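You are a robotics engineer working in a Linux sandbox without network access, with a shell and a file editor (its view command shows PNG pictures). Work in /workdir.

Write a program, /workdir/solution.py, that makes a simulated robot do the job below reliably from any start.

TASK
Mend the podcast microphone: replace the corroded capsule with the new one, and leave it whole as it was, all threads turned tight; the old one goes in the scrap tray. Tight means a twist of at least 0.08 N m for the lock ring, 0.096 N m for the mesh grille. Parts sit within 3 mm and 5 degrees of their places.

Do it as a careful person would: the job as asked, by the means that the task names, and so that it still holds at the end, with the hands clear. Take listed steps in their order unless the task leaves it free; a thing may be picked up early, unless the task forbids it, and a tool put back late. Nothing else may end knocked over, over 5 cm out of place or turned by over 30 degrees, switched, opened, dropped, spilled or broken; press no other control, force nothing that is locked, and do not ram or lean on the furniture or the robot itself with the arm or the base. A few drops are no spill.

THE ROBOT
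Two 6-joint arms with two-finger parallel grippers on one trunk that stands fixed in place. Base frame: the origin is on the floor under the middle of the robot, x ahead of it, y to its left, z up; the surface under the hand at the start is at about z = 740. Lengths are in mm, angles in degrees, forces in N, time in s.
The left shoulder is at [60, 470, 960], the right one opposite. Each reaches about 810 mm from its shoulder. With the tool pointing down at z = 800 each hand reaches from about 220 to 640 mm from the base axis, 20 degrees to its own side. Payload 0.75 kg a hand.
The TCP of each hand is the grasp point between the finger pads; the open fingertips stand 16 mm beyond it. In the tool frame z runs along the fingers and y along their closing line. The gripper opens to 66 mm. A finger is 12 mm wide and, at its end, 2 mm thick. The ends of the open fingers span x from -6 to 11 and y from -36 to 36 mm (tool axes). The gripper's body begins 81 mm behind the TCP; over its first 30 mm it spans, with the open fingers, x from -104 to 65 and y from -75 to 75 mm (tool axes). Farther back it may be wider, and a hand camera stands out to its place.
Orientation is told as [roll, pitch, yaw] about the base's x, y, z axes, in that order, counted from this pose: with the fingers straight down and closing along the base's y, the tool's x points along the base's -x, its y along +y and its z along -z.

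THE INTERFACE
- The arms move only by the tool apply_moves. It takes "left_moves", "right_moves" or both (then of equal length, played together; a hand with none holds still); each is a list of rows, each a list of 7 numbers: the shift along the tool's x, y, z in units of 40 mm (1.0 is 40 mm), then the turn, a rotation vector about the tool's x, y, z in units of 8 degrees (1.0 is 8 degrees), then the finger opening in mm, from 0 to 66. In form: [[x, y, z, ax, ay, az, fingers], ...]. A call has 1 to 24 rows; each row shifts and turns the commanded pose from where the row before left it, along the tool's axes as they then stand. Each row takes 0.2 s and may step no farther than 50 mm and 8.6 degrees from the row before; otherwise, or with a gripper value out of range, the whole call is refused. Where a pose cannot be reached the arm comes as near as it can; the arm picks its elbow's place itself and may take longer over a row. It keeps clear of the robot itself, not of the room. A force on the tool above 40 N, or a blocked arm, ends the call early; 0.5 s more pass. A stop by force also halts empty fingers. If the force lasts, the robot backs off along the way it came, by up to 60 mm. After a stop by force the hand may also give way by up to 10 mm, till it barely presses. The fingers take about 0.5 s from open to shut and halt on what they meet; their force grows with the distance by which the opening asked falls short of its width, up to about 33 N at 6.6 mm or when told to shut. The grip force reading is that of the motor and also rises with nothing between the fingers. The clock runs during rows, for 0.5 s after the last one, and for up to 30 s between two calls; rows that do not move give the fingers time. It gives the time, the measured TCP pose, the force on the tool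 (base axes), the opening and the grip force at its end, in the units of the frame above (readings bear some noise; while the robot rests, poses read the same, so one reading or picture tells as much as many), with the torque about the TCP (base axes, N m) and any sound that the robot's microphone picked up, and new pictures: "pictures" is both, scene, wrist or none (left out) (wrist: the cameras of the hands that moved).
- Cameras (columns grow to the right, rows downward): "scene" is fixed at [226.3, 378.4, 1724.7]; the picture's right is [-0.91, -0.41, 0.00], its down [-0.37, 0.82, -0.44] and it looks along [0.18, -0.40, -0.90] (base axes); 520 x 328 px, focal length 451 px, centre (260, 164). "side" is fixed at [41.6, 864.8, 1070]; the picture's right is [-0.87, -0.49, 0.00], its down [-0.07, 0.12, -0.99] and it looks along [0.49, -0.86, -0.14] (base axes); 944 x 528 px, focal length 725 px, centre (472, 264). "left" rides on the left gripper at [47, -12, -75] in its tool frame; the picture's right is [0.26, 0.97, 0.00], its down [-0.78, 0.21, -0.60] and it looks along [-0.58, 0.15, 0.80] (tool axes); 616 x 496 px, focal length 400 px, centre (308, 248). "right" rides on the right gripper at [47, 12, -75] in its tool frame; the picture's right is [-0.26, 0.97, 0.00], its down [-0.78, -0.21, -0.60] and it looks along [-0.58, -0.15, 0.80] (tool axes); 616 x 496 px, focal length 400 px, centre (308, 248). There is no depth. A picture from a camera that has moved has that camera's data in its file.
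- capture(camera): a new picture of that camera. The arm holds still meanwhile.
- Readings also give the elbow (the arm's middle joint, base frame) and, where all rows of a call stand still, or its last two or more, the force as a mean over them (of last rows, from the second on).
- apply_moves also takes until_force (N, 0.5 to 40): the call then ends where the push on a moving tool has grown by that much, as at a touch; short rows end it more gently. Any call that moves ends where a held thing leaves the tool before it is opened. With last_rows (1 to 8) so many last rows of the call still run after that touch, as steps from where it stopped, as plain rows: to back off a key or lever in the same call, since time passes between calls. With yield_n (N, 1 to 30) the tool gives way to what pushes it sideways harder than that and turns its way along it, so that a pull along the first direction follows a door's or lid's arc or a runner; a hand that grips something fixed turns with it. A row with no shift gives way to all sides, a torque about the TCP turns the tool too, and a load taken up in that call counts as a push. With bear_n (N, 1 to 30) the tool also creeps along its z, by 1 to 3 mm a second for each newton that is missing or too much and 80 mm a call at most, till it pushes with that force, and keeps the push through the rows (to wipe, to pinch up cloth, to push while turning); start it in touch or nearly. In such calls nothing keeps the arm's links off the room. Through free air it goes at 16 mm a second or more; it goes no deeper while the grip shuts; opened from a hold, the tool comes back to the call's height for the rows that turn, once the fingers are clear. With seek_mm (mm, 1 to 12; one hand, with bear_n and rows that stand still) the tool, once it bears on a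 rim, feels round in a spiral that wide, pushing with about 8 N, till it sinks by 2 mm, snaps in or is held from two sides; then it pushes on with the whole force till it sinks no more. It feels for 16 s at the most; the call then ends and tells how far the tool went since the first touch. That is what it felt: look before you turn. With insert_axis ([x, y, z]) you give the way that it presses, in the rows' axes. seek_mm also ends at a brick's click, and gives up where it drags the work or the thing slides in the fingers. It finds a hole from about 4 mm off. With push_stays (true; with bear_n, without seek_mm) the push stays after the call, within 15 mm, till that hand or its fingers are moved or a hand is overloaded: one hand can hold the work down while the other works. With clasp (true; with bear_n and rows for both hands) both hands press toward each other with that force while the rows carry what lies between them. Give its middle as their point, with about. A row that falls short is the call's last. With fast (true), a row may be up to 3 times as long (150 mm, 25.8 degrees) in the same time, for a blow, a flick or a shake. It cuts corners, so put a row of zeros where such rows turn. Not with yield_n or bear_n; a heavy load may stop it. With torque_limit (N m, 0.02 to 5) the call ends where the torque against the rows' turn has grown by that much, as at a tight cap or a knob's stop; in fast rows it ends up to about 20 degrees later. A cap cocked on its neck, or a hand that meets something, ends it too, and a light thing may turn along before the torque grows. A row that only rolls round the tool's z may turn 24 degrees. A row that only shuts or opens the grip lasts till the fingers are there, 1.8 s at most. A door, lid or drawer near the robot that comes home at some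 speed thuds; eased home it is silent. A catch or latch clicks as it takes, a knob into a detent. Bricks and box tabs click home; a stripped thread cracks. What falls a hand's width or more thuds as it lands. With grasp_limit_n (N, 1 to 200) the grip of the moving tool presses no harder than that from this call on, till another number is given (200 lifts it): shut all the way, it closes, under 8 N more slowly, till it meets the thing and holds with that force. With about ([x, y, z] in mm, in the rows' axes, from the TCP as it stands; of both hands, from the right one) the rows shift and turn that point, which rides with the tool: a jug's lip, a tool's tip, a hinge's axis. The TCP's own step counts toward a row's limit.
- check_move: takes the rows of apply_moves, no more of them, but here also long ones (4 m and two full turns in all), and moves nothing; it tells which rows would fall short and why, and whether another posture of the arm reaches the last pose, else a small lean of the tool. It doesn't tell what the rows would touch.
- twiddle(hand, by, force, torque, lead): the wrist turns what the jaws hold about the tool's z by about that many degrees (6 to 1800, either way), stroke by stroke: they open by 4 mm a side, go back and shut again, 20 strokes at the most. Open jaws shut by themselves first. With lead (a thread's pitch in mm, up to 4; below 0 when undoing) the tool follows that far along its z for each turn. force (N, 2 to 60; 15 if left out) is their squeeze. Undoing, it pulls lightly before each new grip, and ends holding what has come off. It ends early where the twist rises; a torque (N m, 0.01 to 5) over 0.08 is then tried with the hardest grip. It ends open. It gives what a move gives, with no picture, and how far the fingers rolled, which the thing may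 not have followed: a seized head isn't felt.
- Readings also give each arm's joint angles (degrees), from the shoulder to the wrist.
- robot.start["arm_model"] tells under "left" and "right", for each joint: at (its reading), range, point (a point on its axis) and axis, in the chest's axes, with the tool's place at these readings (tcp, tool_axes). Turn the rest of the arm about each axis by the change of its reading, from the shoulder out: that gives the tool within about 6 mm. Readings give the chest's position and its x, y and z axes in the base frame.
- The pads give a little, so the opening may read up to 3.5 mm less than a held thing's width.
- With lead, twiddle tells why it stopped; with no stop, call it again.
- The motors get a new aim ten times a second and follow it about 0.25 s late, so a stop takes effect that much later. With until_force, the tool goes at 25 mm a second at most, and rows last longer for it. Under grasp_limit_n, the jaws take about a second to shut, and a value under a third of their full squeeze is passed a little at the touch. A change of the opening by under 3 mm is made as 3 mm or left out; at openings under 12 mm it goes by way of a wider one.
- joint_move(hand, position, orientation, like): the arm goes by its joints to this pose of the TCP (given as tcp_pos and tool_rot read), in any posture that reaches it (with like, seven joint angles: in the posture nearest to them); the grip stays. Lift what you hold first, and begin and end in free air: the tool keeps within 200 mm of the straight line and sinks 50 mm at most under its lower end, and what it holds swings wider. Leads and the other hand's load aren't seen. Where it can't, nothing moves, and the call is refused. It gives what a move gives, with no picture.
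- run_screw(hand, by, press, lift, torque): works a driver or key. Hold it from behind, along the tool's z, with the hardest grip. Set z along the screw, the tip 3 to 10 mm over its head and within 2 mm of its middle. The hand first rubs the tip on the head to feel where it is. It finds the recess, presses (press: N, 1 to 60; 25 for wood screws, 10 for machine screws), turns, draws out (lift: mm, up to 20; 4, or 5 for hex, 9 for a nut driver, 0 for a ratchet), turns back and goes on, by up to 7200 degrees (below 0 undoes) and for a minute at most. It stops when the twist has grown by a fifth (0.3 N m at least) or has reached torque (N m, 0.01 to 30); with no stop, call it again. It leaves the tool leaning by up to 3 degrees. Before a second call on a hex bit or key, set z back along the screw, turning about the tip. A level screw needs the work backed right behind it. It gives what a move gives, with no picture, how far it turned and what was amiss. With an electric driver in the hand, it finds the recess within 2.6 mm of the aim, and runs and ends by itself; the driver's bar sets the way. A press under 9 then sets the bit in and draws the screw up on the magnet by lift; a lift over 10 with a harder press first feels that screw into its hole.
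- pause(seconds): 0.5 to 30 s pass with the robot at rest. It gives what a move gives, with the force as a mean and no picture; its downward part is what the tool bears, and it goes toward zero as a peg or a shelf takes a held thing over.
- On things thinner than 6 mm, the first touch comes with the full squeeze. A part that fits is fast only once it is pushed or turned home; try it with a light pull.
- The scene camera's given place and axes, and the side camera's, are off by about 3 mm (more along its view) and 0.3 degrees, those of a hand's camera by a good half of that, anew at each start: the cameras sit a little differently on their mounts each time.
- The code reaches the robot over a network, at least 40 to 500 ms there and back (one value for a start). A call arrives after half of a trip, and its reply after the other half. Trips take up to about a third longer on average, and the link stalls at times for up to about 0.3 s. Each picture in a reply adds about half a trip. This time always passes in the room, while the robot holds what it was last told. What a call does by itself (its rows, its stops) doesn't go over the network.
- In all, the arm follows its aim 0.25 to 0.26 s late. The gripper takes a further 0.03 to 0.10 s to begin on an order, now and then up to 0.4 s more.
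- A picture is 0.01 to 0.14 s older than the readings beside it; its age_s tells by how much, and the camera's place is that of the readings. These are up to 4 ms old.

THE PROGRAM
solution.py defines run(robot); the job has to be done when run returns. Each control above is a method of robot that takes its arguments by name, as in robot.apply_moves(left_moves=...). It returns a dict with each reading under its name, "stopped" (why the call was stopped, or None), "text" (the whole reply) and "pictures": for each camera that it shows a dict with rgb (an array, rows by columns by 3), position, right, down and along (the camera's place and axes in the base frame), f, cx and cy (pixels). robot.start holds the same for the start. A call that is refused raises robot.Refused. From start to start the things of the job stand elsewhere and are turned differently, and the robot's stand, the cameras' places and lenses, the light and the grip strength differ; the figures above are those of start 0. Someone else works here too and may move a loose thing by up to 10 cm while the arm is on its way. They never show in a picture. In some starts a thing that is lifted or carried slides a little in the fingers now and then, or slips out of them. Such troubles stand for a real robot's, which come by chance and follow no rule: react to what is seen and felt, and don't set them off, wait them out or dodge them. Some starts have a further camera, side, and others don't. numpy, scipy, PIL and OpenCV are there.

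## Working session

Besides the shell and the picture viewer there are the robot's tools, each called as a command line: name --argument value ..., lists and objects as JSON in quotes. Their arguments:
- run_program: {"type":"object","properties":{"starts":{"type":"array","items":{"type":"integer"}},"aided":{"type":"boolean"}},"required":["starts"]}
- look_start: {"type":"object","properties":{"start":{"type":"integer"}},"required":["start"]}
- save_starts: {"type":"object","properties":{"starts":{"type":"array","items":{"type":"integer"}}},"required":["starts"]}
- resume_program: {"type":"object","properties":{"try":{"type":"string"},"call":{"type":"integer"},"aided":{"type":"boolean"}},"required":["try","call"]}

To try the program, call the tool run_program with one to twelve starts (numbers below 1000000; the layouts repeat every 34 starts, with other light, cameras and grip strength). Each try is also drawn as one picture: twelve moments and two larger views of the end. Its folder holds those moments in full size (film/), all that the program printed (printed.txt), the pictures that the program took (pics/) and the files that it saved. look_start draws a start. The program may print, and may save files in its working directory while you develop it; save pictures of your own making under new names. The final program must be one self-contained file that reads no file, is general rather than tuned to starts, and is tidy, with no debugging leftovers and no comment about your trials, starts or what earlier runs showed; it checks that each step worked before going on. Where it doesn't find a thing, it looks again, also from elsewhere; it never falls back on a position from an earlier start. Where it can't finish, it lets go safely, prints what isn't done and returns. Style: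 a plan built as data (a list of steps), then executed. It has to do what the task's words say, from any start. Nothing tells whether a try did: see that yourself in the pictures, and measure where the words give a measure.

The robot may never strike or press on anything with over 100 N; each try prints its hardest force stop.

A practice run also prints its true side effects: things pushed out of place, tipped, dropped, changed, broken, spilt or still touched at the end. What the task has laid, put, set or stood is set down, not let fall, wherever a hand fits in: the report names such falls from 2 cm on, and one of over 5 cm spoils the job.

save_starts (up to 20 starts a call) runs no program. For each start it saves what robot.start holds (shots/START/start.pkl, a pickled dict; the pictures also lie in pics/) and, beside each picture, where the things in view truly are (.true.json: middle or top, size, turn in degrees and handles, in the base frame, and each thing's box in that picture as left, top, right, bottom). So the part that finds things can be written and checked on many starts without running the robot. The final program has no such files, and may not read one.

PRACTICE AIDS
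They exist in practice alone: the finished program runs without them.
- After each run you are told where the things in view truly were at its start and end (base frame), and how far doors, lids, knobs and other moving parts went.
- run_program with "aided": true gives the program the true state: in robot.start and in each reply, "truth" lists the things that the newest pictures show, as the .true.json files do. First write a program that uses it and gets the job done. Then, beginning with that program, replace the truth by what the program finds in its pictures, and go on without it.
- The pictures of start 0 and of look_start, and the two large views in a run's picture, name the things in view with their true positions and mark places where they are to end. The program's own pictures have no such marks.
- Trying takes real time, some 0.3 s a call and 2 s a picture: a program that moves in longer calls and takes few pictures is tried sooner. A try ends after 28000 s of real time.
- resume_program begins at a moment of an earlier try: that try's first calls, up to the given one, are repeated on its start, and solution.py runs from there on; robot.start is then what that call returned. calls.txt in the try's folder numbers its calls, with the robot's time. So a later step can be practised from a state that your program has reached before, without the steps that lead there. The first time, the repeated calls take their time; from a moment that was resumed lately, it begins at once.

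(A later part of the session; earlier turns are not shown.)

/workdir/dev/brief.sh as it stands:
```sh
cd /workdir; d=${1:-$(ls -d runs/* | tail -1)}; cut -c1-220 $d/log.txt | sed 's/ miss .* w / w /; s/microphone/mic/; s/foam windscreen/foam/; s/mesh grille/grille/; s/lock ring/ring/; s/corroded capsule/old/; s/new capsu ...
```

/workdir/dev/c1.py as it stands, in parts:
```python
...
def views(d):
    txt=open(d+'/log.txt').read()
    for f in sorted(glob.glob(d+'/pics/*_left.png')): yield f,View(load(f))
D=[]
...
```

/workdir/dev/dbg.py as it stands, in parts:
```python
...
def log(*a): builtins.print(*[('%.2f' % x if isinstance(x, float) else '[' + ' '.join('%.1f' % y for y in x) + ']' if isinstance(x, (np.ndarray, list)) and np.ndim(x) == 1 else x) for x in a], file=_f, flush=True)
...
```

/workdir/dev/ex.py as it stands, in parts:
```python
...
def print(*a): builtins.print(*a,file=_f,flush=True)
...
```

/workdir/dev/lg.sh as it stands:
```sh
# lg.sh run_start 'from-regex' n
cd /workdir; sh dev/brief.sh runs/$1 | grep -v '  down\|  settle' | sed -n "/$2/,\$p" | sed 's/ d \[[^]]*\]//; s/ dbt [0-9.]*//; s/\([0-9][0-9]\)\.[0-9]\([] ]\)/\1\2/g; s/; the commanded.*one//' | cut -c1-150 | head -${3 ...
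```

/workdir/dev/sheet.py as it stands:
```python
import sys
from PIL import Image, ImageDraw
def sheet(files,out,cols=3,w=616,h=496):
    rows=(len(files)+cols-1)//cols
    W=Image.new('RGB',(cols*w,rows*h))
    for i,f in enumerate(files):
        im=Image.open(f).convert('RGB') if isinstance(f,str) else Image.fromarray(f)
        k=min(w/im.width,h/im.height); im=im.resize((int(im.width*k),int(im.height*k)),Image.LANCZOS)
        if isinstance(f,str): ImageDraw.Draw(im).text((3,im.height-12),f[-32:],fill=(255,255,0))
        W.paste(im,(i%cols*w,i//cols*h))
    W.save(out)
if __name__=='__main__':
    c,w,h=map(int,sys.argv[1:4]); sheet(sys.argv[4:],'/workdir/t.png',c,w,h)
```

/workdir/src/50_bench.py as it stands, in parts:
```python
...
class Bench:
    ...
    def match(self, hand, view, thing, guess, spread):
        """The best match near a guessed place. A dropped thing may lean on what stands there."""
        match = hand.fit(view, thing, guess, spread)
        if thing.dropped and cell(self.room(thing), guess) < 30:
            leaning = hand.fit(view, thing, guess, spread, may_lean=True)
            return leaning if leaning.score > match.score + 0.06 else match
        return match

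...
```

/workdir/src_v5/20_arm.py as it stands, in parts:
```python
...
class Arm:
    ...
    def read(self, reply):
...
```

run_program --starts '[20031,20013,1104,1105,20028,1098,20022,1096,30027,30043]' --aided true

```text
start 20031: the program ran to its end; ended at 1025 s after 697 calls; force stops 0; side effects: none; picture: runs/067_start20031/film.png
truly, at the start (base frame, mm): podcast microphone middle [524.0, 120.0, 796.0], turned -134.0 degrees; new capsule middle [299.0, -7.0, 755.0], turned 160.0 degrees; foam windscreen middle [524.0, 120.0, 876.0], turned -134.0 degrees; mesh grille middle [524.0, 120.0, 864.0], turned -134.0 degrees; scrap tray top [491.0, -82.0, 744.0], turned -126.0 degrees; capsule holder middle [362.0, -90.0, 746.0], turned 90.0 degrees; scrap tray middle [491.0, -82.0, 753.0], turned -126.0 degrees; black keycap middle [362.0, 406.0, 745.0], turned -84.0 degrees; orange keycap middle [422.0, 406.0, 745.0], turned -99.0 degrees; purple keycap middle [362.0, 458.0, 745.0], turned -92.0 degrees; blue keycap middle [422.0, 458.0, 745.0], turned -84.0 degrees; jog wheel middle [542.0, 400.0, 748.0], turned 90.0 degrees; green keycap middle [482.0, 458.0, 745.0], turned -90.0 degrees; red keycap middle [362.0, 510.0, 745.0], turned -94.0 degrees; white keycap middle [422.0, 510.0, 745.0], turned -99.0 degrees
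truly, at the end (base frame, mm): podcast microphone middle [513.0, 131.0, 796.0], turned -138.0 degrees; new capsule middle [513.0, 131.0, 859.0], turned -152.0 degrees; foam windscreen middle [514.0, 131.0, 876.0], turned -172.0 degrees; mesh grille middle [513.0, 131.0, 864.0], turned 40.0 degrees; corroded capsule middle [496.0, -80.0, 759.0], turned 27.0 degrees; scrap tray top [492.0, -81.0, 744.0], turned -126.0 degrees; red plug middle [408.0, -515.0, 745.0], turned 90.0 degrees; purple keycap middle [362.0, 458.0, 745.0], turned -92.0 degrees; white keycap middle [422.0, 510.0, 745.0], turned -99.0 degrees; red plug middle [408.0, -475.0, 745.0], turned 90.0 degrees; keypad case middle [462.0, 660.0, 757.0], turned -90.0 degrees; blue keycap middle [422.0, 458.0, 745.0], turned -84.0 degrees; black keycap middle [362.0, 406.0, 745.0], turned -84.0 degrees; yellow keycap middle [482.0, 510.0, 745.0], turned -92.0 degrees; orange keycap middle [422.0, 406.0, 745.0], turned -99.0 degrees; green keycap middle [482.0, 458.0, 745.0], turned -90.0 degrees
The microphone is mended.

start 20013: the program ran to its end; ended at 1069 s after 700 calls; force stops 0; side effects: none; picture: runs/067_start20013/film.png
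truly, at the start (base frame, mm): podcast microphone middle [483.0, 104.0, 796.0], turned -33.0 degrees; new capsule middle [382.0, -184.0, 755.0], turned -69.0 degrees; foam windscreen middle [483.0, 104.0, 876.0], turned -33.0 degrees; mesh grille middle [483.0, 104.0, 864.0], turned -33.0 degrees; scrap tray top [556.0, -63.0, 744.0], turned 146.0 degrees; black keycap middle [412.0, 406.0, 745.0], turned -84.0 degrees; capsule holder middle [412.0, -90.0, 746.0], turned 90.0 degrees; orange keycap middle [472.0, 406.0, 745.0], turned -99.0 degrees; purple keycap middle [412.0, 458.0, 745.0], turned -92.0 degrees; blue keycap middle [472.0, 458.0, 745.0], turned -84.0 degrees; red keycap middle [412.0, 510.0, 745.0], turned -94.0 degrees; green keycap middle [532.0, 458.0, 745.0], turned -90.0 degrees; jog wheel middle [592.0, 400.0, 748.0], turned 90.0 degrees; white keycap middle [472.0, 510.0, 745.0], turned -99.0 degrees; scrap tray middle [556.0, -63.0, 753.0], turned 146.0 degrees; yellow keycap middle [532.0, 510.0, 745.0], turned -92.0 degrees
truly, at the end (base frame, mm): podcast microphone middle [468.0, 119.0, 796.0], turned -33.0 degrees; new capsule middle [468.0, 119.0, 859.0], turned 13.0 degrees; foam windscreen middle [468.0, 119.0, 876.0], turned -165.0 degrees; mesh grille middle [468.0, 119.0, 864.0], turned 150.0 degrees; corroded capsule middle [561.0, -65.0, 759.0], turned -129.0 degrees; scrap tray top [556.0, -63.0, 744.0], turned 146.0 degrees; red keycap middle [412.0, 510.0, 745.0], turned -94.0 degrees; purple keycap middle [412.0, 458.0, 745.0], turned -92.0 degrees; red plug middle [458.0, -515.0, 745.0], turned 90.0 degrees; white keycap middle [472.0, 510.0, 745.0], turned -99.0 degrees; red plug middle [458.0, -475.0, 745.0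], turned 90.0 degrees; black keycap middle [412.0, 406.0, 745.0], turned -84.0 degrees; blue keycap middle [472.0, 458.0, 745.0], turned -84.0 degrees; keypad case middle [512.0, 660.0, 757.0], turned -90.0 degrees; yellow keycap middle [532.0, 510.0, 745.0], turned -92.0 degrees; orange keycap middle [472.0, 406.0, 745.0], turned -99.0 degrees
The microphone is mended.

start 1104: the program ran to its end; ended at 1036 s after 589 calls; force stops 0; side effects: none; picture: runs/067_start1104/film.png
truly, at the start (base frame, mm): podcast microphone middle [477.0, 94.0, 796.0], turned -130.0 degrees; new capsule middle [362.0, 72.0, 755.0], turned 24.0 degrees; foam windscreen middle [477.0, 94.0, 876.0], turned -130.0 degrees; mesh grille middle [477.0, 94.0, 864.0], turned -130.0 degrees; scrap tray top [502.0, -70.0, 744.0], turned -90.0 degrees; capsule holder middle [362.0, -40.0, 746.0], turned 90.0 degrees; scrap tray middle [502.0, -70.0, 753.0], turned -90.0 degrees; black keycap middle [362.0, 456.0, 745.0], turned -84.0 degrees; orange keycap middle [422.0, 456.0, 745.0], turned -99.0 degrees; jog wheel middle [542.0, 450.0, 748.0], turned 90.0 degrees; purple keycap middle [362.0, 508.0, 745.0], turned -92.0 degrees; blue keycap middle [422.0, 508.0, 745.0], turned -84.0 degrees; green keycap middle [482.0, 508.0, 745.0], turned -90.0 degrees; leaflet middle [746.0, 66.0, 873.0], turned -84.0 degrees; red plug middle [408.0, -425.0, 745.0], turned 90.0 degrees
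truly, at the end (base frame, mm): podcast microphone middle [463.0, 109.0, 796.0], turned -129.0 degrees; new capsule middle [463.0, 108.0, 859.0], turned 84.0 degrees; foam windscreen middle [463.0, 109.0, 876.0], turned -21.0 degrees; mesh grille middle [463.0, 109.0, 864.0], turned 49.0 degrees; corroded capsule middle [505.0, -70.0, 759.0], turned -173.0 degrees; scrap tray top [502.0, -70.0, 744.0], turned -90.0 degrees; red keycap middle [362.0, 560.0, 745.0], turned -94.0 degrees; purple keycap middle [362.0, 508.0, 745.0], turned -92.0 degrees; white keycap middle [422.0, 560.0, 745.0], turned -99.0 degrees; black keycap middle [362.0, 456.0, 745.0], turned -84.0 degrees; blue keycap middle [422.0, 508.0, 745.0], turned -84.0 degrees; red plug middle [408.0, -465.0, 745.0], turned 90.0 degrees; orange keycap middle [422.0, 456.0, 745.0], turned -99.0 degrees; yellow keycap middle [482.0, 560.0, 745.0], turned -92.0 degrees; keypad case middle [462.0, 710.0, 757.0], turned -90.0 degrees; green keycap middle [482.0, 508.0, 745.0], turned -90.0 degrees
The microphone is mended.

start 1105: the program ran to its end; ended at 988 s after 640 calls; force stops 0; side effects: none; picture: runs/067_start1105/film.png
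truly, at the start (base frame, mm): podcast microphone middle [504.0, 89.0, 796.0], turned -107.0 degrees; new capsule middle [346.0, 68.0, 755.0], turned 27.0 degrees; foam windscreen middle [504.0, 89.0, 876.0], turned -107.0 degrees; mesh grille middle [504.0, 89.0, 864.0], turned -107.0 degrees; scrap tray top [486.0, -65.0, 744.0], turned 0.0 degrees; capsule holder middle [362.0, -90.0, 746.0], turned 90.0 degrees; scrap tray middle [486.0, -65.0, 753.0], turned 0.0 degrees; orange keycap middle [422.0, 406.0, 745.0], turned -99.0 degrees; black keycap middle [362.0, 406.0, 745.0], turned -84.0 degrees; jog wheel middle [542.0, 400.0, 748.0], turned 90.0 degrees; blue keycap middle [422.0, 458.0, 745.0], turned -84.0 degrees; green keycap middle [482.0, 458.0, 745.0], turned -90.0 degrees; purple keycap middle [362.0, 458.0, 745.0], turned -92.0 degrees; white keycap middle [422.0, 510.0, 745.0], turned -99.0 degrees; yellow keycap middle [482.0, 510.0, 745.0], turned -92.0 degrees; red keycap middle [362.0, 510.0, 745.0], turned -94.0 degrees
truly, at the end (base frame, mm): podcast microphone middle [495.0, 100.0, 796.0], turned -111.0 degrees; new capsule middle [495.0, 100.0, 859.0], turned 37.0 degrees; foam windscreen middle [496.0, 101.0, 876.0], turned 5.0 degrees; mesh grille middle [495.0, 100.0, 864.0], turned 69.0 degrees; corroded capsule middle [488.0, -71.0, 759.0], turned -91.0 degrees; scrap tray top [487.0, -66.0, 744.0], turned 0.0 degrees; red keycap middle [362.0, 510.0, 745.0], turned -94.0 degrees; red plug middle [408.0, -515.0, 745.0], turned 90.0 degrees; purple keycap middle [362.0, 458.0, 745.0], turned -92.0 degrees; white keycap middle [422.0, 510.0, 745.0], turned -99.0 degrees; red plug middle [408.0, -475.0, 745.0], turned 90.0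 degrees; keypad case middle [462.0, 660.0, 757.0], turned -90.0 degrees; blue keycap middle [422.0, 458.0, 745.0], turned -84.0 degrees; black keycap middle [362.0, 406.0, 745.0], turned -84.0 degrees; yellow keycap middle [482.0, 510.0, 745.0], turned -92.0 degrees; orange keycap middle [422.0, 406.0, 745.0], turned -99.0 degrees
The microphone is mended.

start 20028: the program ran to its end; ended at 960 s after 632 calls; force stops 0; side effects: none; picture: runs/067_start20028/film.png
truly, at the start (base frame, mm): podcast microphone middle [495.0, 108.0, 796.0], turned -62.0 degrees; new capsule middle [313.0, 88.0, 755.0], turned 75.0 degrees; foam windscreen middle [495.0, 108.0, 876.0], turned -62.0 degrees; mesh grille middle [495.0, 108.0, 864.0], turned -62.0 degrees; scrap tray top [502.0, -70.0, 744.0], turned -90.0 degrees; capsule holder middle [362.0, -40.0, 746.0], turned 90.0 degrees; scrap tray middle [502.0, -70.0, 753.0], turned -90.0 degrees; orange keycap middle [422.0, 456.0, 745.0], turned -99.0 degrees; jog wheel middle [542.0, 450.0, 748.0], turned 90.0 degrees; black keycap middle [362.0, 456.0, 745.0], turned -84.0 degrees; green keycap middle [482.0, 508.0, 745.0], turned -90.0 degrees; blue keycap middle [422.0, 508.0, 745.0], turned -84.0 degrees; purple keycap middle [362.0, 508.0, 745.0], turned -92.0 degrees; yellow keycap middle [482.0, 560.0, 745.0], turned -92.0 degrees; white keycap middle [422.0, 560.0, 745.0], turned -99.0 degrees; red keycap middle [362.0, 560.0, 745.0], turned -94.0 degrees
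truly, at the end (base frame, mm): podcast microphone middle [480.0, 123.0, 796.0], turned -67.0 degrees; new capsule middle [480.0, 124.0, 859.0], turned 70.0 degrees; foam windscreen middle [480.0, 123.0, 876.0], turned -172.0 degrees; mesh grille middle [480.0, 123.0, 864.0], turned 114.0 degrees; corroded capsule middle [505.0, -76.0, 759.0], turned -111.0 degrees; scrap tray top [502.0, -70.0, 744.0], turned -90.0 degrees; red keycap middle [362.0, 560.0, 745.0], turned -94.0 degrees; purple keycap middle [362.0, 508.0, 745.0], turned -92.0 degrees; white keycap middle [422.0, 560.0, 745.0], turned -99.0 degrees; black keycap middle [362.0, 456.0, 745.0], turned -84.0 degrees; blue keycap middle [422.0, 508.0, 745.0], turned -84.0 degrees; orange keycap middle [422.0, 456.0, 745.0], turned -99.0 degrees; red plug middle [408.0, -465.0, 745.0], turned 90.0 degrees; yellow keycap middle [482.0, 560.0, 745.0], turned -92.0 degrees; green keycap middle [482.0, 508.0, 745.0], turned -90.0 degrees; keypad case middle [462.0, 710.0, 757.0], turned -90.0 degrees
The microphone is mended.

start 1098: the program ran to its end; ended at 988 s after 616 calls; force stops 0; side effects: none; picture: runs/067_start1098/film.png
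truly, at the start (base frame, mm): podcast microphone middle [458.0, 79.0, 796.0], turned -16.0 degrees; new capsule middle [295.0, -168.0, 755.0], turned 24.0 degrees; foam windscreen middle [458.0, 79.0, 876.0], turned -16.0 degrees; mesh grille middle [458.0, 79.0, 864.0], turned -16.0 degrees; scrap tray top [478.0, -144.0, 744.0], turned 71.0 degrees; capsule holder middle [362.0, -140.0, 746.0], turned 90.0 degrees; black keycap middle [362.0, 356.0, 745.0], turned -84.0 degrees; orange keycap middle [422.0, 356.0, 745.0], turned -99.0 degrees; scrap tray middle [478.0, -144.0, 753.0], turned 71.0 degrees; purple keycap middle [362.0, 408.0, 745.0], turned -92.0 degrees; blue keycap middle [422.0, 408.0, 745.0], turned -84.0 degrees; jog wheel middle [542.0, 350.0, 748.0], turned 90.0 degrees; green keycap middle [482.0, 408.0, 745.0], turned -90.0 degrees; leaflet middle [661.0, 85.0, 873.0], turned -88.0 degrees; red keycap middle [362.0, 460.0, 745.0], turned -94.0 degrees; white keycap middle [422.0, 460.0, 745.0], turned -99.0 degrees
truly, at the end (base frame, mm): podcast microphone middle [443.0, 88.0, 796.0], turned -21.0 degrees; new capsule middle [443.0, 88.0, 859.0], turned 49.0 degrees; foam windscreen middle [443.0, 88.0, 876.0], turned 8.0 degrees; mesh grille middle [443.0, 88.0, 864.0], turned 152.0 degrees; corroded capsule middle [484.0, -150.0, 759.0], turned -62.0 degrees; scrap tray top [478.0, -144.0, 744.0], turned 71.0 degrees; red plug middle [408.0, -565.0, 745.0], turned 90.0 degrees; red plug middle [408.0, -525.0, 745.0], turned 90.0 degrees; red keycap middle [362.0, 460.0, 745.0], turned -94.0 degrees; keypad case middle [462.0, 610.0, 757.0], turned -90.0 degrees; white keycap middle [422.0, 460.0, 745.0], turned -99.0 degrees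; purple keycap middle [362.0, 408.0, 745.0], turned -92.0 degrees; blue keycap middle [422.0, 408.0, 745.0], turned -84.0 degrees; yellow keycap middle [482.0, 460.0, 745.0], turned -92.0 degrees; red patch lead middle [524.0, -545.0, 742.0]; black keycap middle [362.0, 356.0, 745.0], turned -84.0 degrees
The microphone is mended.

start 20022: the program ran to its end; ended at 1018 s after 615 calls; force stops 0; side effects: none; picture: runs/067_start20022/film.png
truly, at the start (base frame, mm): podcast microphone middle [481.0, 92.0, 796.0], turned -62.0 degrees; new capsule middle [327.0, -14.0, 755.0], turned -88.0 degrees; foam windscreen middle [481.0, 92.0, 876.0], turned -62.0 degrees; mesh grille middle [481.0, 92.0, 864.0], turned -62.0 degrees; scrap tray top [430.0, -188.0, 744.0], turned 24.0 degrees; capsule holder middle [412.0, -90.0, 746.0], turned 90.0 degrees; scrap tray middle [430.0, -188.0, 753.0], turned 24.0 degrees; black keycap middle [412.0, 406.0, 745.0], turned -84.0 degrees; orange keycap middle [472.0, 406.0, 745.0], turned -99.0 degrees; purple keycap middle [412.0, 458.0, 745.0], turned -92.0 degrees; leaflet middle [721.0, 118.0, 873.0], turned -104.0 degrees; blue keycap middle [472.0, 458.0, 745.0], turned -84.0 degrees
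truly, at the end (base frame, mm): podcast microphone middle [459.0, 102.0, 796.0], turned -67.0 degrees; new capsule middle [459.0, 102.0, 859.0], turned -67.0 degrees; foam windscreen middle [458.0, 102.0, 876.0], turned -58.0 degrees; mesh grille middle [459.0, 102.0, 864.0], turned 129.0 degrees; corroded capsule middle [436.0, -184.0, 759.0], turned -122.0 degrees; scrap tray top [431.0, -187.0, 744.0], turned 24.0 degrees; red keycap middle [412.0, 510.0, 745.0], turned -94.0 degrees; purple keycap middle [412.0, 458.0, 745.0], turned -92.0 degrees; red plug middle [458.0, -515.0, 745.0], turned 90.0 degrees; white keycap middle [472.0, 510.0, 745.0], turned -99.0 degrees; red plug middle [458.0, -475.0, 745.0], turned 90.0 degrees; black keycap middle [412.0, 406.0, 745.0], turned -84.0 degrees; blue keycap middle [472.0, 458.0, 745.0], turned -84.0 degrees; keypad case middle [512.0, 660.0, 757.0], turned -90.0 degrees; yellow keycap middle [532.0, 510.0, 745.0], turned -92.0 degrees; orange keycap middle [472.0, 406.0, 745.0], turned -99.0 degrees
The microphone is mended.

start 1096: the program ran to its end; ended at 847 s after 564 calls; force stops 0; side effects: none; picture: runs/067_start1096/film.png
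truly, at the start (base frame, mm): podcast microphone middle [316.0, -9.0, 796.0], turned -71.0 degrees; new capsule middle [492.0, 29.0, 755.0], turned -50.0 degrees; foam windscreen middle [316.0, -9.0, 876.0], turned -71.0 degrees; mesh grille middle [316.0, -9.0, 864.0], turned -71.0 degrees; scrap tray top [481.0, -72.0, 744.0], turned 72.0 degrees; capsule holder middle [362.0, -140.0, 746.0], turned 90.0 degrees; scrap tray middle [481.0, -72.0, 753.0], turned 72.0 degrees; black keycap middle [362.0, 356.0, 745.0], turned -84.0 degrees; orange keycap middle [422.0, 356.0, 745.0], turned -99.0 degrees
truly, at the end (base frame, mm): podcast microphone middle [316.0, -9.0, 796.0], turned -71.0 degrees; new capsule middle [315.0, -9.0, 859.0], turned -68.0 degrees; foam windscreen middle [316.0, -10.0, 876.0], turned -71.0 degrees; mesh grille middle [316.0, -9.0, 864.0], turned 106.0 degrees; corroded capsule middle [486.0, -74.0, 759.0], turned -81.0 degrees; scrap tray top [481.0, -72.0, 744.0], turned 72.0 degrees; red plug middle [408.0, -565.0, 745.0], turned 90.0 degrees; red plug middle [408.0, -525.0, 745.0], turned 90.0 degrees; red keycap middle [362.0, 460.0, 745.0], turned -94.0 degrees; keypad case middle [462.0, 610.0, 757.0], turned -90.0 degrees; white keycap middle [422.0, 460.0, 745.0], turned -99.0 degrees; purple keycap middle [362.0, 408.0, 745.0], turned -92.0 degrees; blue keycap middle [422.0, 408.0, 745.0], turned -84.0 degrees; yellow keycap middle [482.0, 460.0, 745.0], turned -92.0 degrees; black keycap middle [362.0, 356.0, 745.0], turned -84.0 degrees; red patch lead middle [524.0, -545.0, 742.0]
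The microphone is mended.

start 30027: the program ran to its end; ended at 942 s after 647 calls; force stops 0; side effects: none; picture: runs/067_start30027/film.png
truly, at the start (base frame, mm): podcast microphone middle [524.0, 120.0, 796.0], turned -134.0 degrees; new capsule middle [299.0, -7.0, 755.0], turned 160.0 degrees; foam windscreen middle [524.0, 120.0, 876.0], turned -134.0 degrees; mesh grille middle [524.0, 120.0, 864.0], turned -134.0 degrees; scrap tray top [491.0, -82.0, 744.0], turned -126.0 degrees; capsule holder middle [362.0, -90.0, 746.0], turned 90.0 degrees; scrap tray middle [491.0, -82.0, 753.0], turned -126.0 degrees; black keycap middle [362.0, 406.0, 745.0], turned -84.0 degrees; orange keycap middle [422.0, 406.0, 745.0], turned -99.0 degrees; purple keycap middle [362.0, 458.0, 745.0], turned -92.0 degrees; blue keycap middle [422.0, 458.0, 745.0], turned -84.0 degrees; jog wheel middle [542.0, 400.0, 748.0], turned 90.0 degrees; green keycap middle [482.0, 458.0, 745.0], turned -90.0 degrees; red keycap middle [362.0, 510.0, 745.0], turned -94.0 degrees; white keycap middle [422.0, 510.0, 745.0], turned -99.0 degrees; yellow keycap middle [482.0, 510.0, 745.0], turned -92.0 degrees
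truly, at the end (base frame, mm): podcast microphone middle [513.0, 128.0, 796.0], turned -137.0 degrees; new capsule middle [512.0, 128.0, 859.0], turned 151.0 degrees; foam windscreen middle [512.0, 128.0, 876.0], turned -138.0 degrees; mesh grille middle [513.0, 128.0, 864.0], turned 39.0 degrees; corroded capsule middle [495.0, -83.0, 759.0], turned 38.0 degrees; scrap tray top [491.0, -82.0, 744.0], turned -126.0 degrees; red keycap middle [362.0, 510.0, 745.0], turned -94.0 degrees; red plug middle [408.0, -515.0, 745.0], turned 90.0 degrees; purple keycap middle [362.0, 458.0, 745.0], turned -92.0 degrees; white keycap middle [422.0, 510.0, 745.0], turned -99.0 degrees; red plug middle [408.0, -475.0, 745.0], turned 90.0 degrees; keypad case middle [462.0, 660.0, 757.0], turned -90.0 degrees; blue keycap middle [422.0, 458.0, 745.0], turned -84.0 degrees; black keycap middle [362.0, 406.0, 745.0], turned -84.0 degrees; yellow keycap middle [482.0, 510.0, 745.0], turned -92.0 degrees; orange keycap middle [422.0, 406.0, 745.0], turned -99.0 degrees
The microphone is mended.

start 30043: the program ran to its end; ended at 1139 s after 670 calls; force stops 0; side effects: none; picture: runs/067_start30043/film.png
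truly, at the start (base frame, mm): podcast microphone middle [483.0, 104.0, 796.0], turned -33.0 degrees; new capsule middle [382.0, -184.0, 755.0], turned -69.0 degrees; foam windscreen middle [483.0, 104.0, 876.0], turned -33.0 degrees; mesh grille middle [483.0, 104.0, 864.0], turned -33.0 degrees; scrap tray top [556.0, -63.0, 744.0], turned 146.0 degrees; capsule holder middle [412.0, -90.0, 746.0], turned 90.0 degrees; scrap tray middle [556.0, -63.0, 753.0], turned 146.0 degrees; black keycap middle [412.0, 406.0, 745.0], turned -84.0 degrees; orange keycap middle [472.0, 406.0, 745.0], turned -99.0 degrees; purple keycap middle [412.0, 458.0, 745.0], turned -92.0 degrees; blue keycap middle [472.0, 458.0, 745.0], turned -84.0 degrees; red keycap middle [412.0, 510.0, 745.0], turned -94.0 degrees; green keycap middle [532.0, 458.0, 745.0], turned -90.0 degrees; jog wheel middle [592.0, 400.0, 748.0], turned 90.0 degrees; white keycap middle [472.0, 510.0, 745.0], turned -99.0 degrees
truly, at the end (base frame, mm): podcast microphone middle [464.0, 122.0, 796.0], turned -43.0 degrees; new capsule middle [464.0, 122.0, 859.0], turned 16.0 degrees; foam windscreen middle [464.0, 121.0, 876.0], turned -177.0 degrees; mesh grille middle [464.0, 122.0, 864.0], turned 140.0 degrees; corroded capsule middle [560.0, -63.0, 759.0], turned -90.0 degrees; scrap tray top [556.0, -63.0, 744.0], turned 146.0 degrees; red keycap middle [412.0, 510.0, 745.0], turned -94.0 degrees; purple keycap middle [412.0, 458.0, 745.0], turned -92.0 degrees; red plug middle [458.0, -515.0, 745.0], turned 90.0 degrees; white keycap middle [472.0, 510.0, 745.0], turned -99.0 degrees; red plug middle [458.0, -475.0, 745.0], turned 90.0 degrees; black keycap middle [412.0, 406.0, 745.0], turned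 -84.0 degrees; blue keycap middle [472.0, 458.0, 745.0], turned -84.0 degrees; keypad case middle [512.0, 660.0, 757.0], turned -90.0 degrees; yellow keycap middle [532.0, 510.0, 745.0], turned -92.0 degrees; orange keycap middle [472.0, 406.0, 745.0], turned -99.0 degrees
The microphone is mended.
```

```bash
cd /workdir; cat > dev/fo.py <<'E'
import glob,re,sys,numpy as np
for f in sorted(glob.glob('/workdir/runs/%s*/log.txt'%sys.argv[1])):
    T=open(f).read(); i=T.find('== push the foam')
    print('##',f.split('/')[3], 'other catches',T[:i].count('CAUGHT'),'slips',T.count('SLIPPED'),'retry',T.count('RETRY'))
    for l in T[i:].split('\n'):
        if l.startswith('way'): print(' ',l)
        m=re.match(r'over base \[(.*?)\] q \[(.*?)\].* at \[(.*?)\].* w (\S+).*T foam windscreen (\S+) (\S+) (\S+) y\S+ t(\d+)(?: \| micro (\S+) (\S+))?',l)
        if m:
            q=np.array(m[2].split(),float); d=np.array(m[3].split(),float)-np.array(m[1].split(),float)
            print('  over el%d spin%d w%s read(%.1f %.1f) true(%s) t%s'%(q[2],q[5],m[4],d[0],d[1],'%d %d'%(float(m[5])-float(m[9]),float(m[6])-float(m[10])) if m[9] else '?',m[8]),end=' ')
        m=re.match(r'(CAUGHT|put on).*T foam windscreen (\S+) (\S+) (\S+) y\S+ t(\d+)(?: \| micro (\S+) (\S+))?',l)
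        if m: print(m[1],m[4],'t'+m[5],'(%d %d)'%(float(m[2])-float(m[6]),float(m[3])-float(m[7])) if m[6] else '')
E
python3 dev/fo.py 067
```

```text
## 067_start1096 other catches 0 slips 0 retry 0
  way foam windscreen left 0 cramp 0.00
  over el45 spin0 w49.2 read(0.3 0.7) true(0 1) t0 put on 876 t0 (0 -1)
## 067_start1098 other catches 0 slips 0 retry 0
  way foam windscreen left 0 cramp 0.00
  over el48 spin0 w49.4 read(0.1 0.2) true(0 1) t0 put on 876 t0 (0 0)
## 067_start1104 other catches 0 slips 0 retry 0
  way foam windscreen left 0 cramp 0.00
  over el50 spin0 w50.2 read(-0.1 0.4) true(0 0) t2 put on 876 t0 (0 0)
## 067_start1105 other catches 0 slips 0 retry 0
  way foam windscreen left 0 cramp 0.00
  over el32 spin107 w49.4 read(0.8 -0.7) true(1 0) t0 put on 876 t0 (1 1)
## 067_start20013 other catches 1 slips 0 retry 0
  way foam windscreen left 0 cramp 0.00
  over el48 spin0 w49.4 read(1.0 0.3) true(1 0) t1 put on 876 t0 (0 0)
## 067_start20022 other catches 0 slips 0 retry 0
  way foam windscreen left 0 cramp 0.00
  over el45 spin0 w49.6 read(0.2 -0.1) true(-1 0) t1 put on 876 t0 (-1 0)
## 067_start20028 other catches 0 slips 0 retry 0
  way foam windscreen left 0 cramp 0.00
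  over el49 spin0 w49.3 read(-0.4 0.6) true(-1 1) t0 put on 876 t0 (0 0)
## 067_start20031 other catches 0 slips 0 retry 0
  way foam windscreen left 0 cramp 0.00
  over el29 spin-72 w49.4 read(-0.3 -0.8) true(0 0) t2 CAUGHT 914 t0 (0 0)
  over el32 spin-35 w53.7 read(0.9 1.2) true(1 2) t1 put on 876 t0 (1 0)
## 067_start30027 other catches 0 slips 0 retry 0
  way foam windscreen left 0 cramp 0.00
  over el33 spin0 w48.3 read(-0.7 1.0) true(-1 2) t1 put on 876 t0 (-1 0)
## 067_start30043 other catches 0 slips 0 retry 0
  way foam windscreen left 0 cramp 0.00
  over el52 spin0 w49.6 read(-0.5 0.4) true(0 0) t0 put on 876 t0 (0 -1)
```

```bash
cd /workdir; P=runs/066_start20001/pics; ls $P/*.png | wc -l; ls $P/*.png | tail -50 | xargs -n1 basename | sed 's/_left.png//' | tr '\n' ' '; python3 dev/sheet.py 7 230 185 $(ls $P/*.png | tail -42)
```

```text
162
523 525 527 530 532 534 536 538 540 542 545 547 549 551 553 555 557 559 562 564 566 568 570 572 574 576 578 581 583 586_scene.png 589_right.png 591_right.png 595 597 602 605 624 626 635 637 647 649 669 672 709 712 714 724 727 750 
```

View /workdir/t.png

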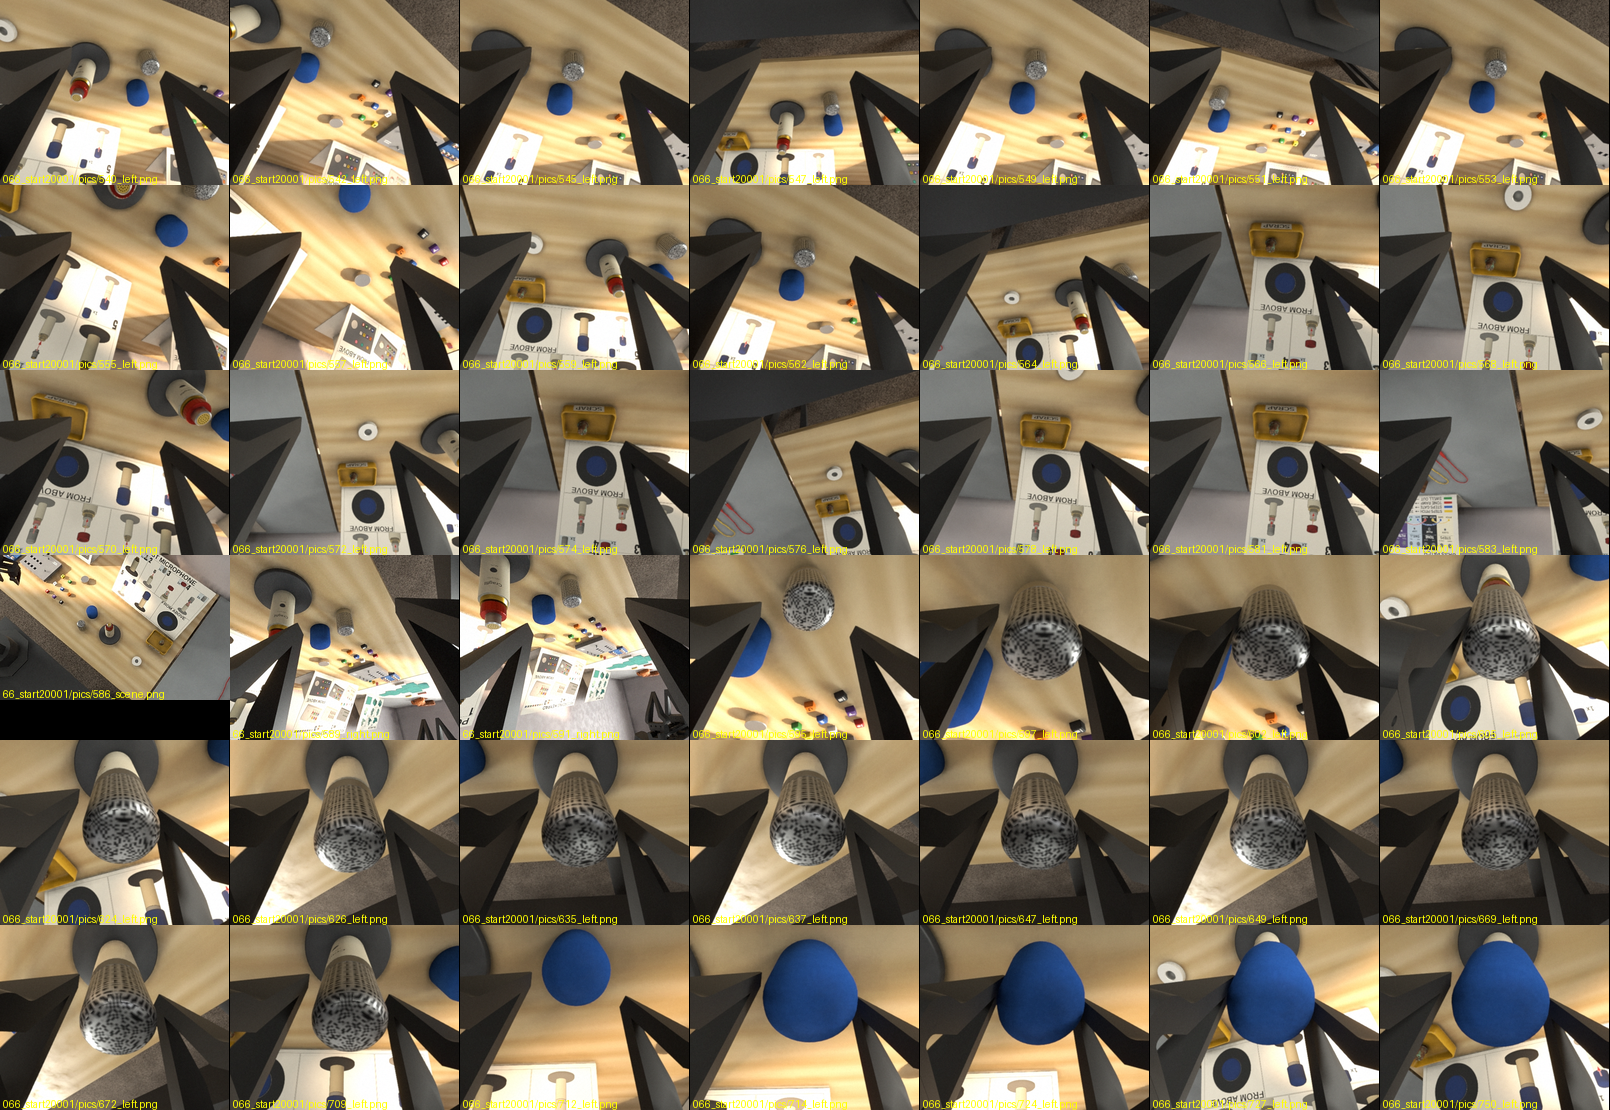

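```bash
cd /workdir; P=runs/066_start20001/pics; ls $P/*.png | xargs -n1 basename | sed 's/_left.png//' | head -112 | tr '\n' ' '; cat src/33_marks.py; sed -n '/^class Match/,$p' src/30_vision.py
```

```text
000 000_right.png 000_scene.png 000_side.png 001 002_right.png 006 011_right.png 012_scene.png 014 017 019 022 024 027 029 032 034 037 045 049 052 068 072 076 087 099 110 124 126 132 136 138 154 157 161 170 180 190 203 206 214 218 220 234 237 239 242 250 253 256 270 277_right.png 279_right.png 283_right.png 285_right.png 292_right.png 296_right.png 310_right.png 314_right.png 318 320 329 331 336 340 351 354 356 361 364 380 383 392 394 404 406 419 421 451 454 457 459 461 464 467 469_scene.png 471 473 475 477 479 481 483 485 487 489 491 494 496 498 500 502 504 506 508 510 512 515_scene.png 517 519 521 CELL = 2.0
# The table's plane within reach, as cells. A plan is an array with one value for each cell.
GRID = np.array([[[x, y, TABLE_Z] for y in np.arange(-340, 480, CELL)] for x in np.arange(120, 760, CELL)])


def hues(view):
    """Log brightness, yellow against blue, and red against green."""
    r, g, b = np.log(cv2.GaussianBlur(view.rgb.astype(np.float32), (0, 0), 0.8) + 10).transpose(2, 0, 1)
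    return (r + g + b) / 3, (r + g) / 2 - b, r - g


def ramp(values, none, full):
    return ((values - none) / (full - none)).clip(0, 1)


def blue_marks(view):
    return ramp(hues(view)[1], -0.4, -1.1)


def red_marks(view):
    _, yellow, red = hues(view)
    return ramp(red - 0.5 * yellow, 0.25, 0.6)


def yellow_marks(view):
    """Yellower than the wood."""
    light, yellow, red = hues(view)
    wood = min(np.percentile(yellow[light >= np.median(light)], 75), 0.45)
    return ramp(yellow - wood, 0.15, 0.33) * ramp(red, 0.6, 0.45)


def dark_marks(view):
    light, yellow, _ = hues(view)
    return ramp(light - np.percentile(light[view.free > 0], 70), -0.3, -0.7) * ramp(abs(yellow), 0.5, 0.3)


def speckle_marks(view):
    """Fine contrast in all directions, as on mesh and small metal parts."""
    return ramp(np.sqrt(cv2.cornerMinEigenVal(view.tone.mean(2), 5).clip(0)), 1.0, 5.0)


def cell(plan, place):
    return plan[tuple(((place - GRID[0, 0])[..., :2] / CELL).round().astype(int).clip(0, np.array(plan.shape) - 1).T)]


def depth(plan):
    """How far each cell lies inside an area."""
    return cv2.distanceTransform(plan.astype(np.uint8), cv2.DIST_L2, 5) * CELL


def blurred(plan, mm):
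    return cv2.GaussianBlur(plan.astype(np.float32), (0, 0), mm / CELL)


def spots(view, marks):
    """Places on the table where a thing's marks stand out from their surroundings, with their strengths."""
    marks, height, size = marks
    pixels = view.project(GRID + UP * height)
    shown = view.sees(pixels)
    plan = view.pick(marks(view), pixels) * shown
    response = blurred(plan, size) - 1.5 * blurred(plan, 2.5 * size) / (blurred(shown, 2.5 * size) + 0.05)
    peaks = (response == cv2.dilate(response, disc(2 * size / CELL))) & (response > 0.04) & shown
    return [(GRID[peaks][i], response[peaks][i]) for i in np.argsort(-response[peaks])]


def bare_table(view, sample):
    """Which cells of the grid show the bare table top, whose colour most cells of the sample have."""
    pixels = view.project(GRID)
    light, yellow, red = (view.pick(hue, pixels) for hue in hues(view))
    sample = sample & view.sees(pixels)
    if sample.sum() < 500:
        return np.zeros_like(sample)
    sample &= light > np.percentile(light[sample], 75) - 0.5
    light, yellow, red = (hue - np.median(hue[sample]) for hue in (light, yellow, red))
    glare = 0.08 * (view.pick(view.rgb[..., 0], pixels) > 245)
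    bare = view.sees(pixels) & (light > -0.9) & (abs(yellow - 0.05) < 0.19 + glare) & (abs(red) < 0.12 + glare)
    bare &= view.pick(speckle_marks(view), pixels) < 0.15
    _, patches = cv2.connectedComponents(cv2.morphologyEx(bare.astype(np.uint8), cv2.MORPH_OPEN, disc(8 / CELL)))
    return (patches > 0) & (np.bincount(patches.ravel())[patches] * CELL ** 2 > 5000)


class Match:
    """Lays a shape's outline on a picture's edges, shifting it and tilting it about a pivot.

    spread is how far the guess may be off: three shifts and two tilts, in the axes of frame.
    score is the share of the outline that ends on an edge. A meshed thing is full of edges,
    so there only those count fully that have a smooth surface outside them.
    """

    def __init__(self, view, shape, origin, axis, pivot, spread, meshed=False, frame=np.eye(3)):
        self.view, self.shape, self.spread = view, shape, np.array(spread, float)
        self.guess, self.frame = (origin, axis, pivot), frame
        self.tone, self.meshed = view.tone, meshed
        if meshed:
            top = origin + axis * shape[-1][0][-1][1]
            self.tone = cv2.morphologyEx(view.tone, cv2.MORPH_OPEN, disc(1.3 * view.f / norm(top - view.centre)))
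        self.score, self.change, self.doubt = 0.0, np.zeros(5), self.spread
        self.dev = None  # DEV
        for change in [*self.candidates(6 if meshed else 4), np.zeros(5)]:
            score, change, doubt = self.refine(change)
            score *= np.interp(abs(change / self.spread).max(), (4, 6), (1, 0))
            if score > self.score:
                self.score, self.change, self.doubt = score, change, doubt
                self.dev = self.last  # DEV
        self.origin, self.axis = self.pose(self.change)

    @property
    def share_seen(self):
        return self.view.sees(self.edges(self.change, 5.0)[0]).mean()

    def pose(self, change):
        origin, axis, pivot = self.guess
        tilt = turned(self.frame[:, :2] @ change[3:])
        return pivot + tilt @ (origin - pivot) + self.frame @ change[:3], tilt @ axis

    def edges(self, change, gap):
        """The outline's pixels and normals, and how the pixels move with the five unknowns."""
        origin, axis = self.pose(change)
        points, normals = outline(self.view, self.shape, origin, axis, gap)
        points = origin + points @ swing(UP, axis).T
        arms = points - self.guess[2] - self.frame @ change[:3]
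        pixels = self.view.project(points)
        moves = [*self.frame.T, *(np.radians(np.cross(about, arms)) for about in self.frame.T[:2])]
        return pixels, normals, np.stack([(self.view.project(points + m / 100) - pixels) * 100 for m in moves], -1)

    def candidates(self, count):
        """A few distinct poses that fit roughly, found by a random search on blurred edge maps."""
        view = self.view
        pixels, normals, motion = self.edges(np.zeros(5), 5.0)
        gx, gy = cv2.Sobel(self.tone, -1, 1, 0) / 8, cv2.Sobel(self.tone, -1, 0, 1) / 8
        xx, xy, yy = (gx * gx).sum(2), (gx * gy).sum(2), (gy * gy).sum(2)
        maps = []
        for c, s in ROUND[:60:6, :2].astype(np.float32):
            across = np.maximum(c * c * xx + 2 * c * s * xy + s * s * yy, 0)
            edge = ((np.sqrt(across) - 1.5 * np.sqrt(abs(xx + yy - across)) - 2) / 10).clip(0, 1) * view.free
            maps.append(np.where(view.free, cv2.GaussianBlur(cv2.dilate(edge, np.ones((3, 3))), (0, 0), 2), 0.2))
        maps = np.array(maps)
        way = np.round(np.arctan2(normals[:, 1], normals[:, 0]) / np.pi * len(maps)).astype(int) % len(maps)
        busy = cv2.GaussianBlur(((np.sqrt(xx + yy) - 3) / 8).clip(0, 1), (0, 0), 1.5)

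        def best_first(changes):
            index = (pixels + (changes @ motion.reshape(-1, 5).T).reshape(len(changes), -1, 2)).round().astype(int)
            hits = maps[way, index[..., 1].clip(0, maps.shape[1] - 1), index[..., 0].clip(0, maps.shape[2] - 1)]
            if self.meshed:
                hits = hits * (1 - 0.7 * view.pick(busy, index + 7 * normals))
            return changes[np.argsort(0.003 * ((changes / self.spread) ** 2).sum(1) - hits.mean(1))]

        random = np.random.default_rng(0)
        changes = np.r_[np.zeros((1, 5)), random.normal(size=(4000, 5)) * self.spread * 1.2]
        for scale in (0.3, 0.12):
            changes = best_first(changes)[:40]
            changes = np.r_[changes, np.repeat(changes, 30, 0) + random.normal(size=(1200, 5)) * self.spread * scale]
        changes, slopes = best_first(changes), (motion * normals[:, :, None]).sum(1)
        while count and len(changes):
            yield changes[0]
            changes, count = changes[abs((changes - changes[0]) @ slopes.T).mean(1) > 3], count - 1

    def refine(self, change):
        change, scores = np.array(change), []
        for reach in (8, 5, 3, 2, 2):
            pixels, normals, motion = self.edges(change, 3.0)
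            shown = self.view.sees(pixels)
            if shown.sum() < 12:
                return 0.0, change, self.spread
            pixels, normals, slopes = pixels[shown], normals[shown], (motion * normals[:, :, None]).sum(1)[shown]
            gaps, strength = self.view.nearest_edges(self.tone if reach > 2 else self.view.tone, pixels, normals, reach)
            step, doubt = robust_step(slopes, gaps, strength, reach, change, self.spread)
            change += step
            good = strength * (abs(gaps - slopes @ step) < reach / 2)
            if self.meshed:
                good = good * (1 - 0.6 * self.view.nearest_edges(self.view.tone, pixels + 6 * normals, normals, 2)[1])
            scores.append(good.mean())
        self.last = dict(U=pixels, N=normals, e=gaps - slopes @ step, good=good, w=strength)  # DEV
        return (scores[2] + scores[4]) / 2, change, doubt
```

run_program --starts '[20001]' --aided true

```text
start 20001: the program ran to its end; ended at 1040 s after 615 calls; force stops 0; side effects: none; picture: runs/068_start20001/film.png
truly, at the start (base frame, mm): podcast microphone middle [435.0, 195.0, 796.0], turned -53.0 degrees; new capsule middle [453.0, 57.0, 755.0], turned 41.0 degrees; foam windscreen middle [435.0, 195.0, 876.0], turned -53.0 degrees; mesh grille middle [435.0, 195.0, 864.0], turned -53.0 degrees; scrap tray top [552.0, -20.0, 744.0], turned -90.0 degrees; capsule holder middle [412.0, 10.0, 746.0], turned 90.0 degrees; scrap tray middle [552.0, -20.0, 753.0], turned -90.0 degrees; black keycap middle [412.0, 506.0, 745.0], turned -84.0 degrees; red plug middle [458.0, -375.0, 745.0], turned 90.0 degrees; orange keycap middle [472.0, 506.0, 745.0], turned -99.0 degrees
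truly, at the end (base frame, mm): podcast microphone middle [433.0, 196.0, 796.0], turned -54.0 degrees; new capsule middle [433.0, 196.0, 859.0], turned 49.0 degrees; foam windscreen middle [434.0, 196.0, 876.0], turned -50.0 degrees; mesh grille middle [433.0, 196.0, 864.0], turned 135.0 degrees; corroded capsule middle [557.0, -25.0, 759.0], turned -122.0 degrees; scrap tray top [552.0, -20.0, 744.0], turned -90.0 degrees; red keycap middle [412.0, 610.0, 745.0], turned -94.0 degrees; purple keycap middle [412.0, 558.0, 745.0], turned -92.0 degrees; black keycap middle [412.0, 506.0, 745.0], turned -84.0 degrees; white keycap middle [472.0, 610.0, 745.0], turned -99.0 degrees; blue keycap middle [472.0, 558.0, 745.0], turned -84.0 degrees; orange keycap middle [472.0, 506.0, 745.0], turned -99.0 degrees; yellow keycap middle [532.0, 610.0, 745.0], turned -92.0 degrees; green keycap middle [532.0, 558.0, 745.0], turned -90.0 degrees; red plug middle [458.0, -415.0, 745.0], turned 90.0 degrees; keypad case middle [512.0, 760.0, 757.0], turned -90.0 degrees
The microphone is mended.
```

```bash
cd /workdir; sh dev/lg.sh 068_start20001 '== put the mesh' 22; P=runs/066_start20001/pics; python3 dev/sheet.py 3 500 403 $P/154_left.png $P/454_left.png $P/457_left.png $P/459_left.png $P/461_left.png $P/467_left.png
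```

```text
(no output)
```

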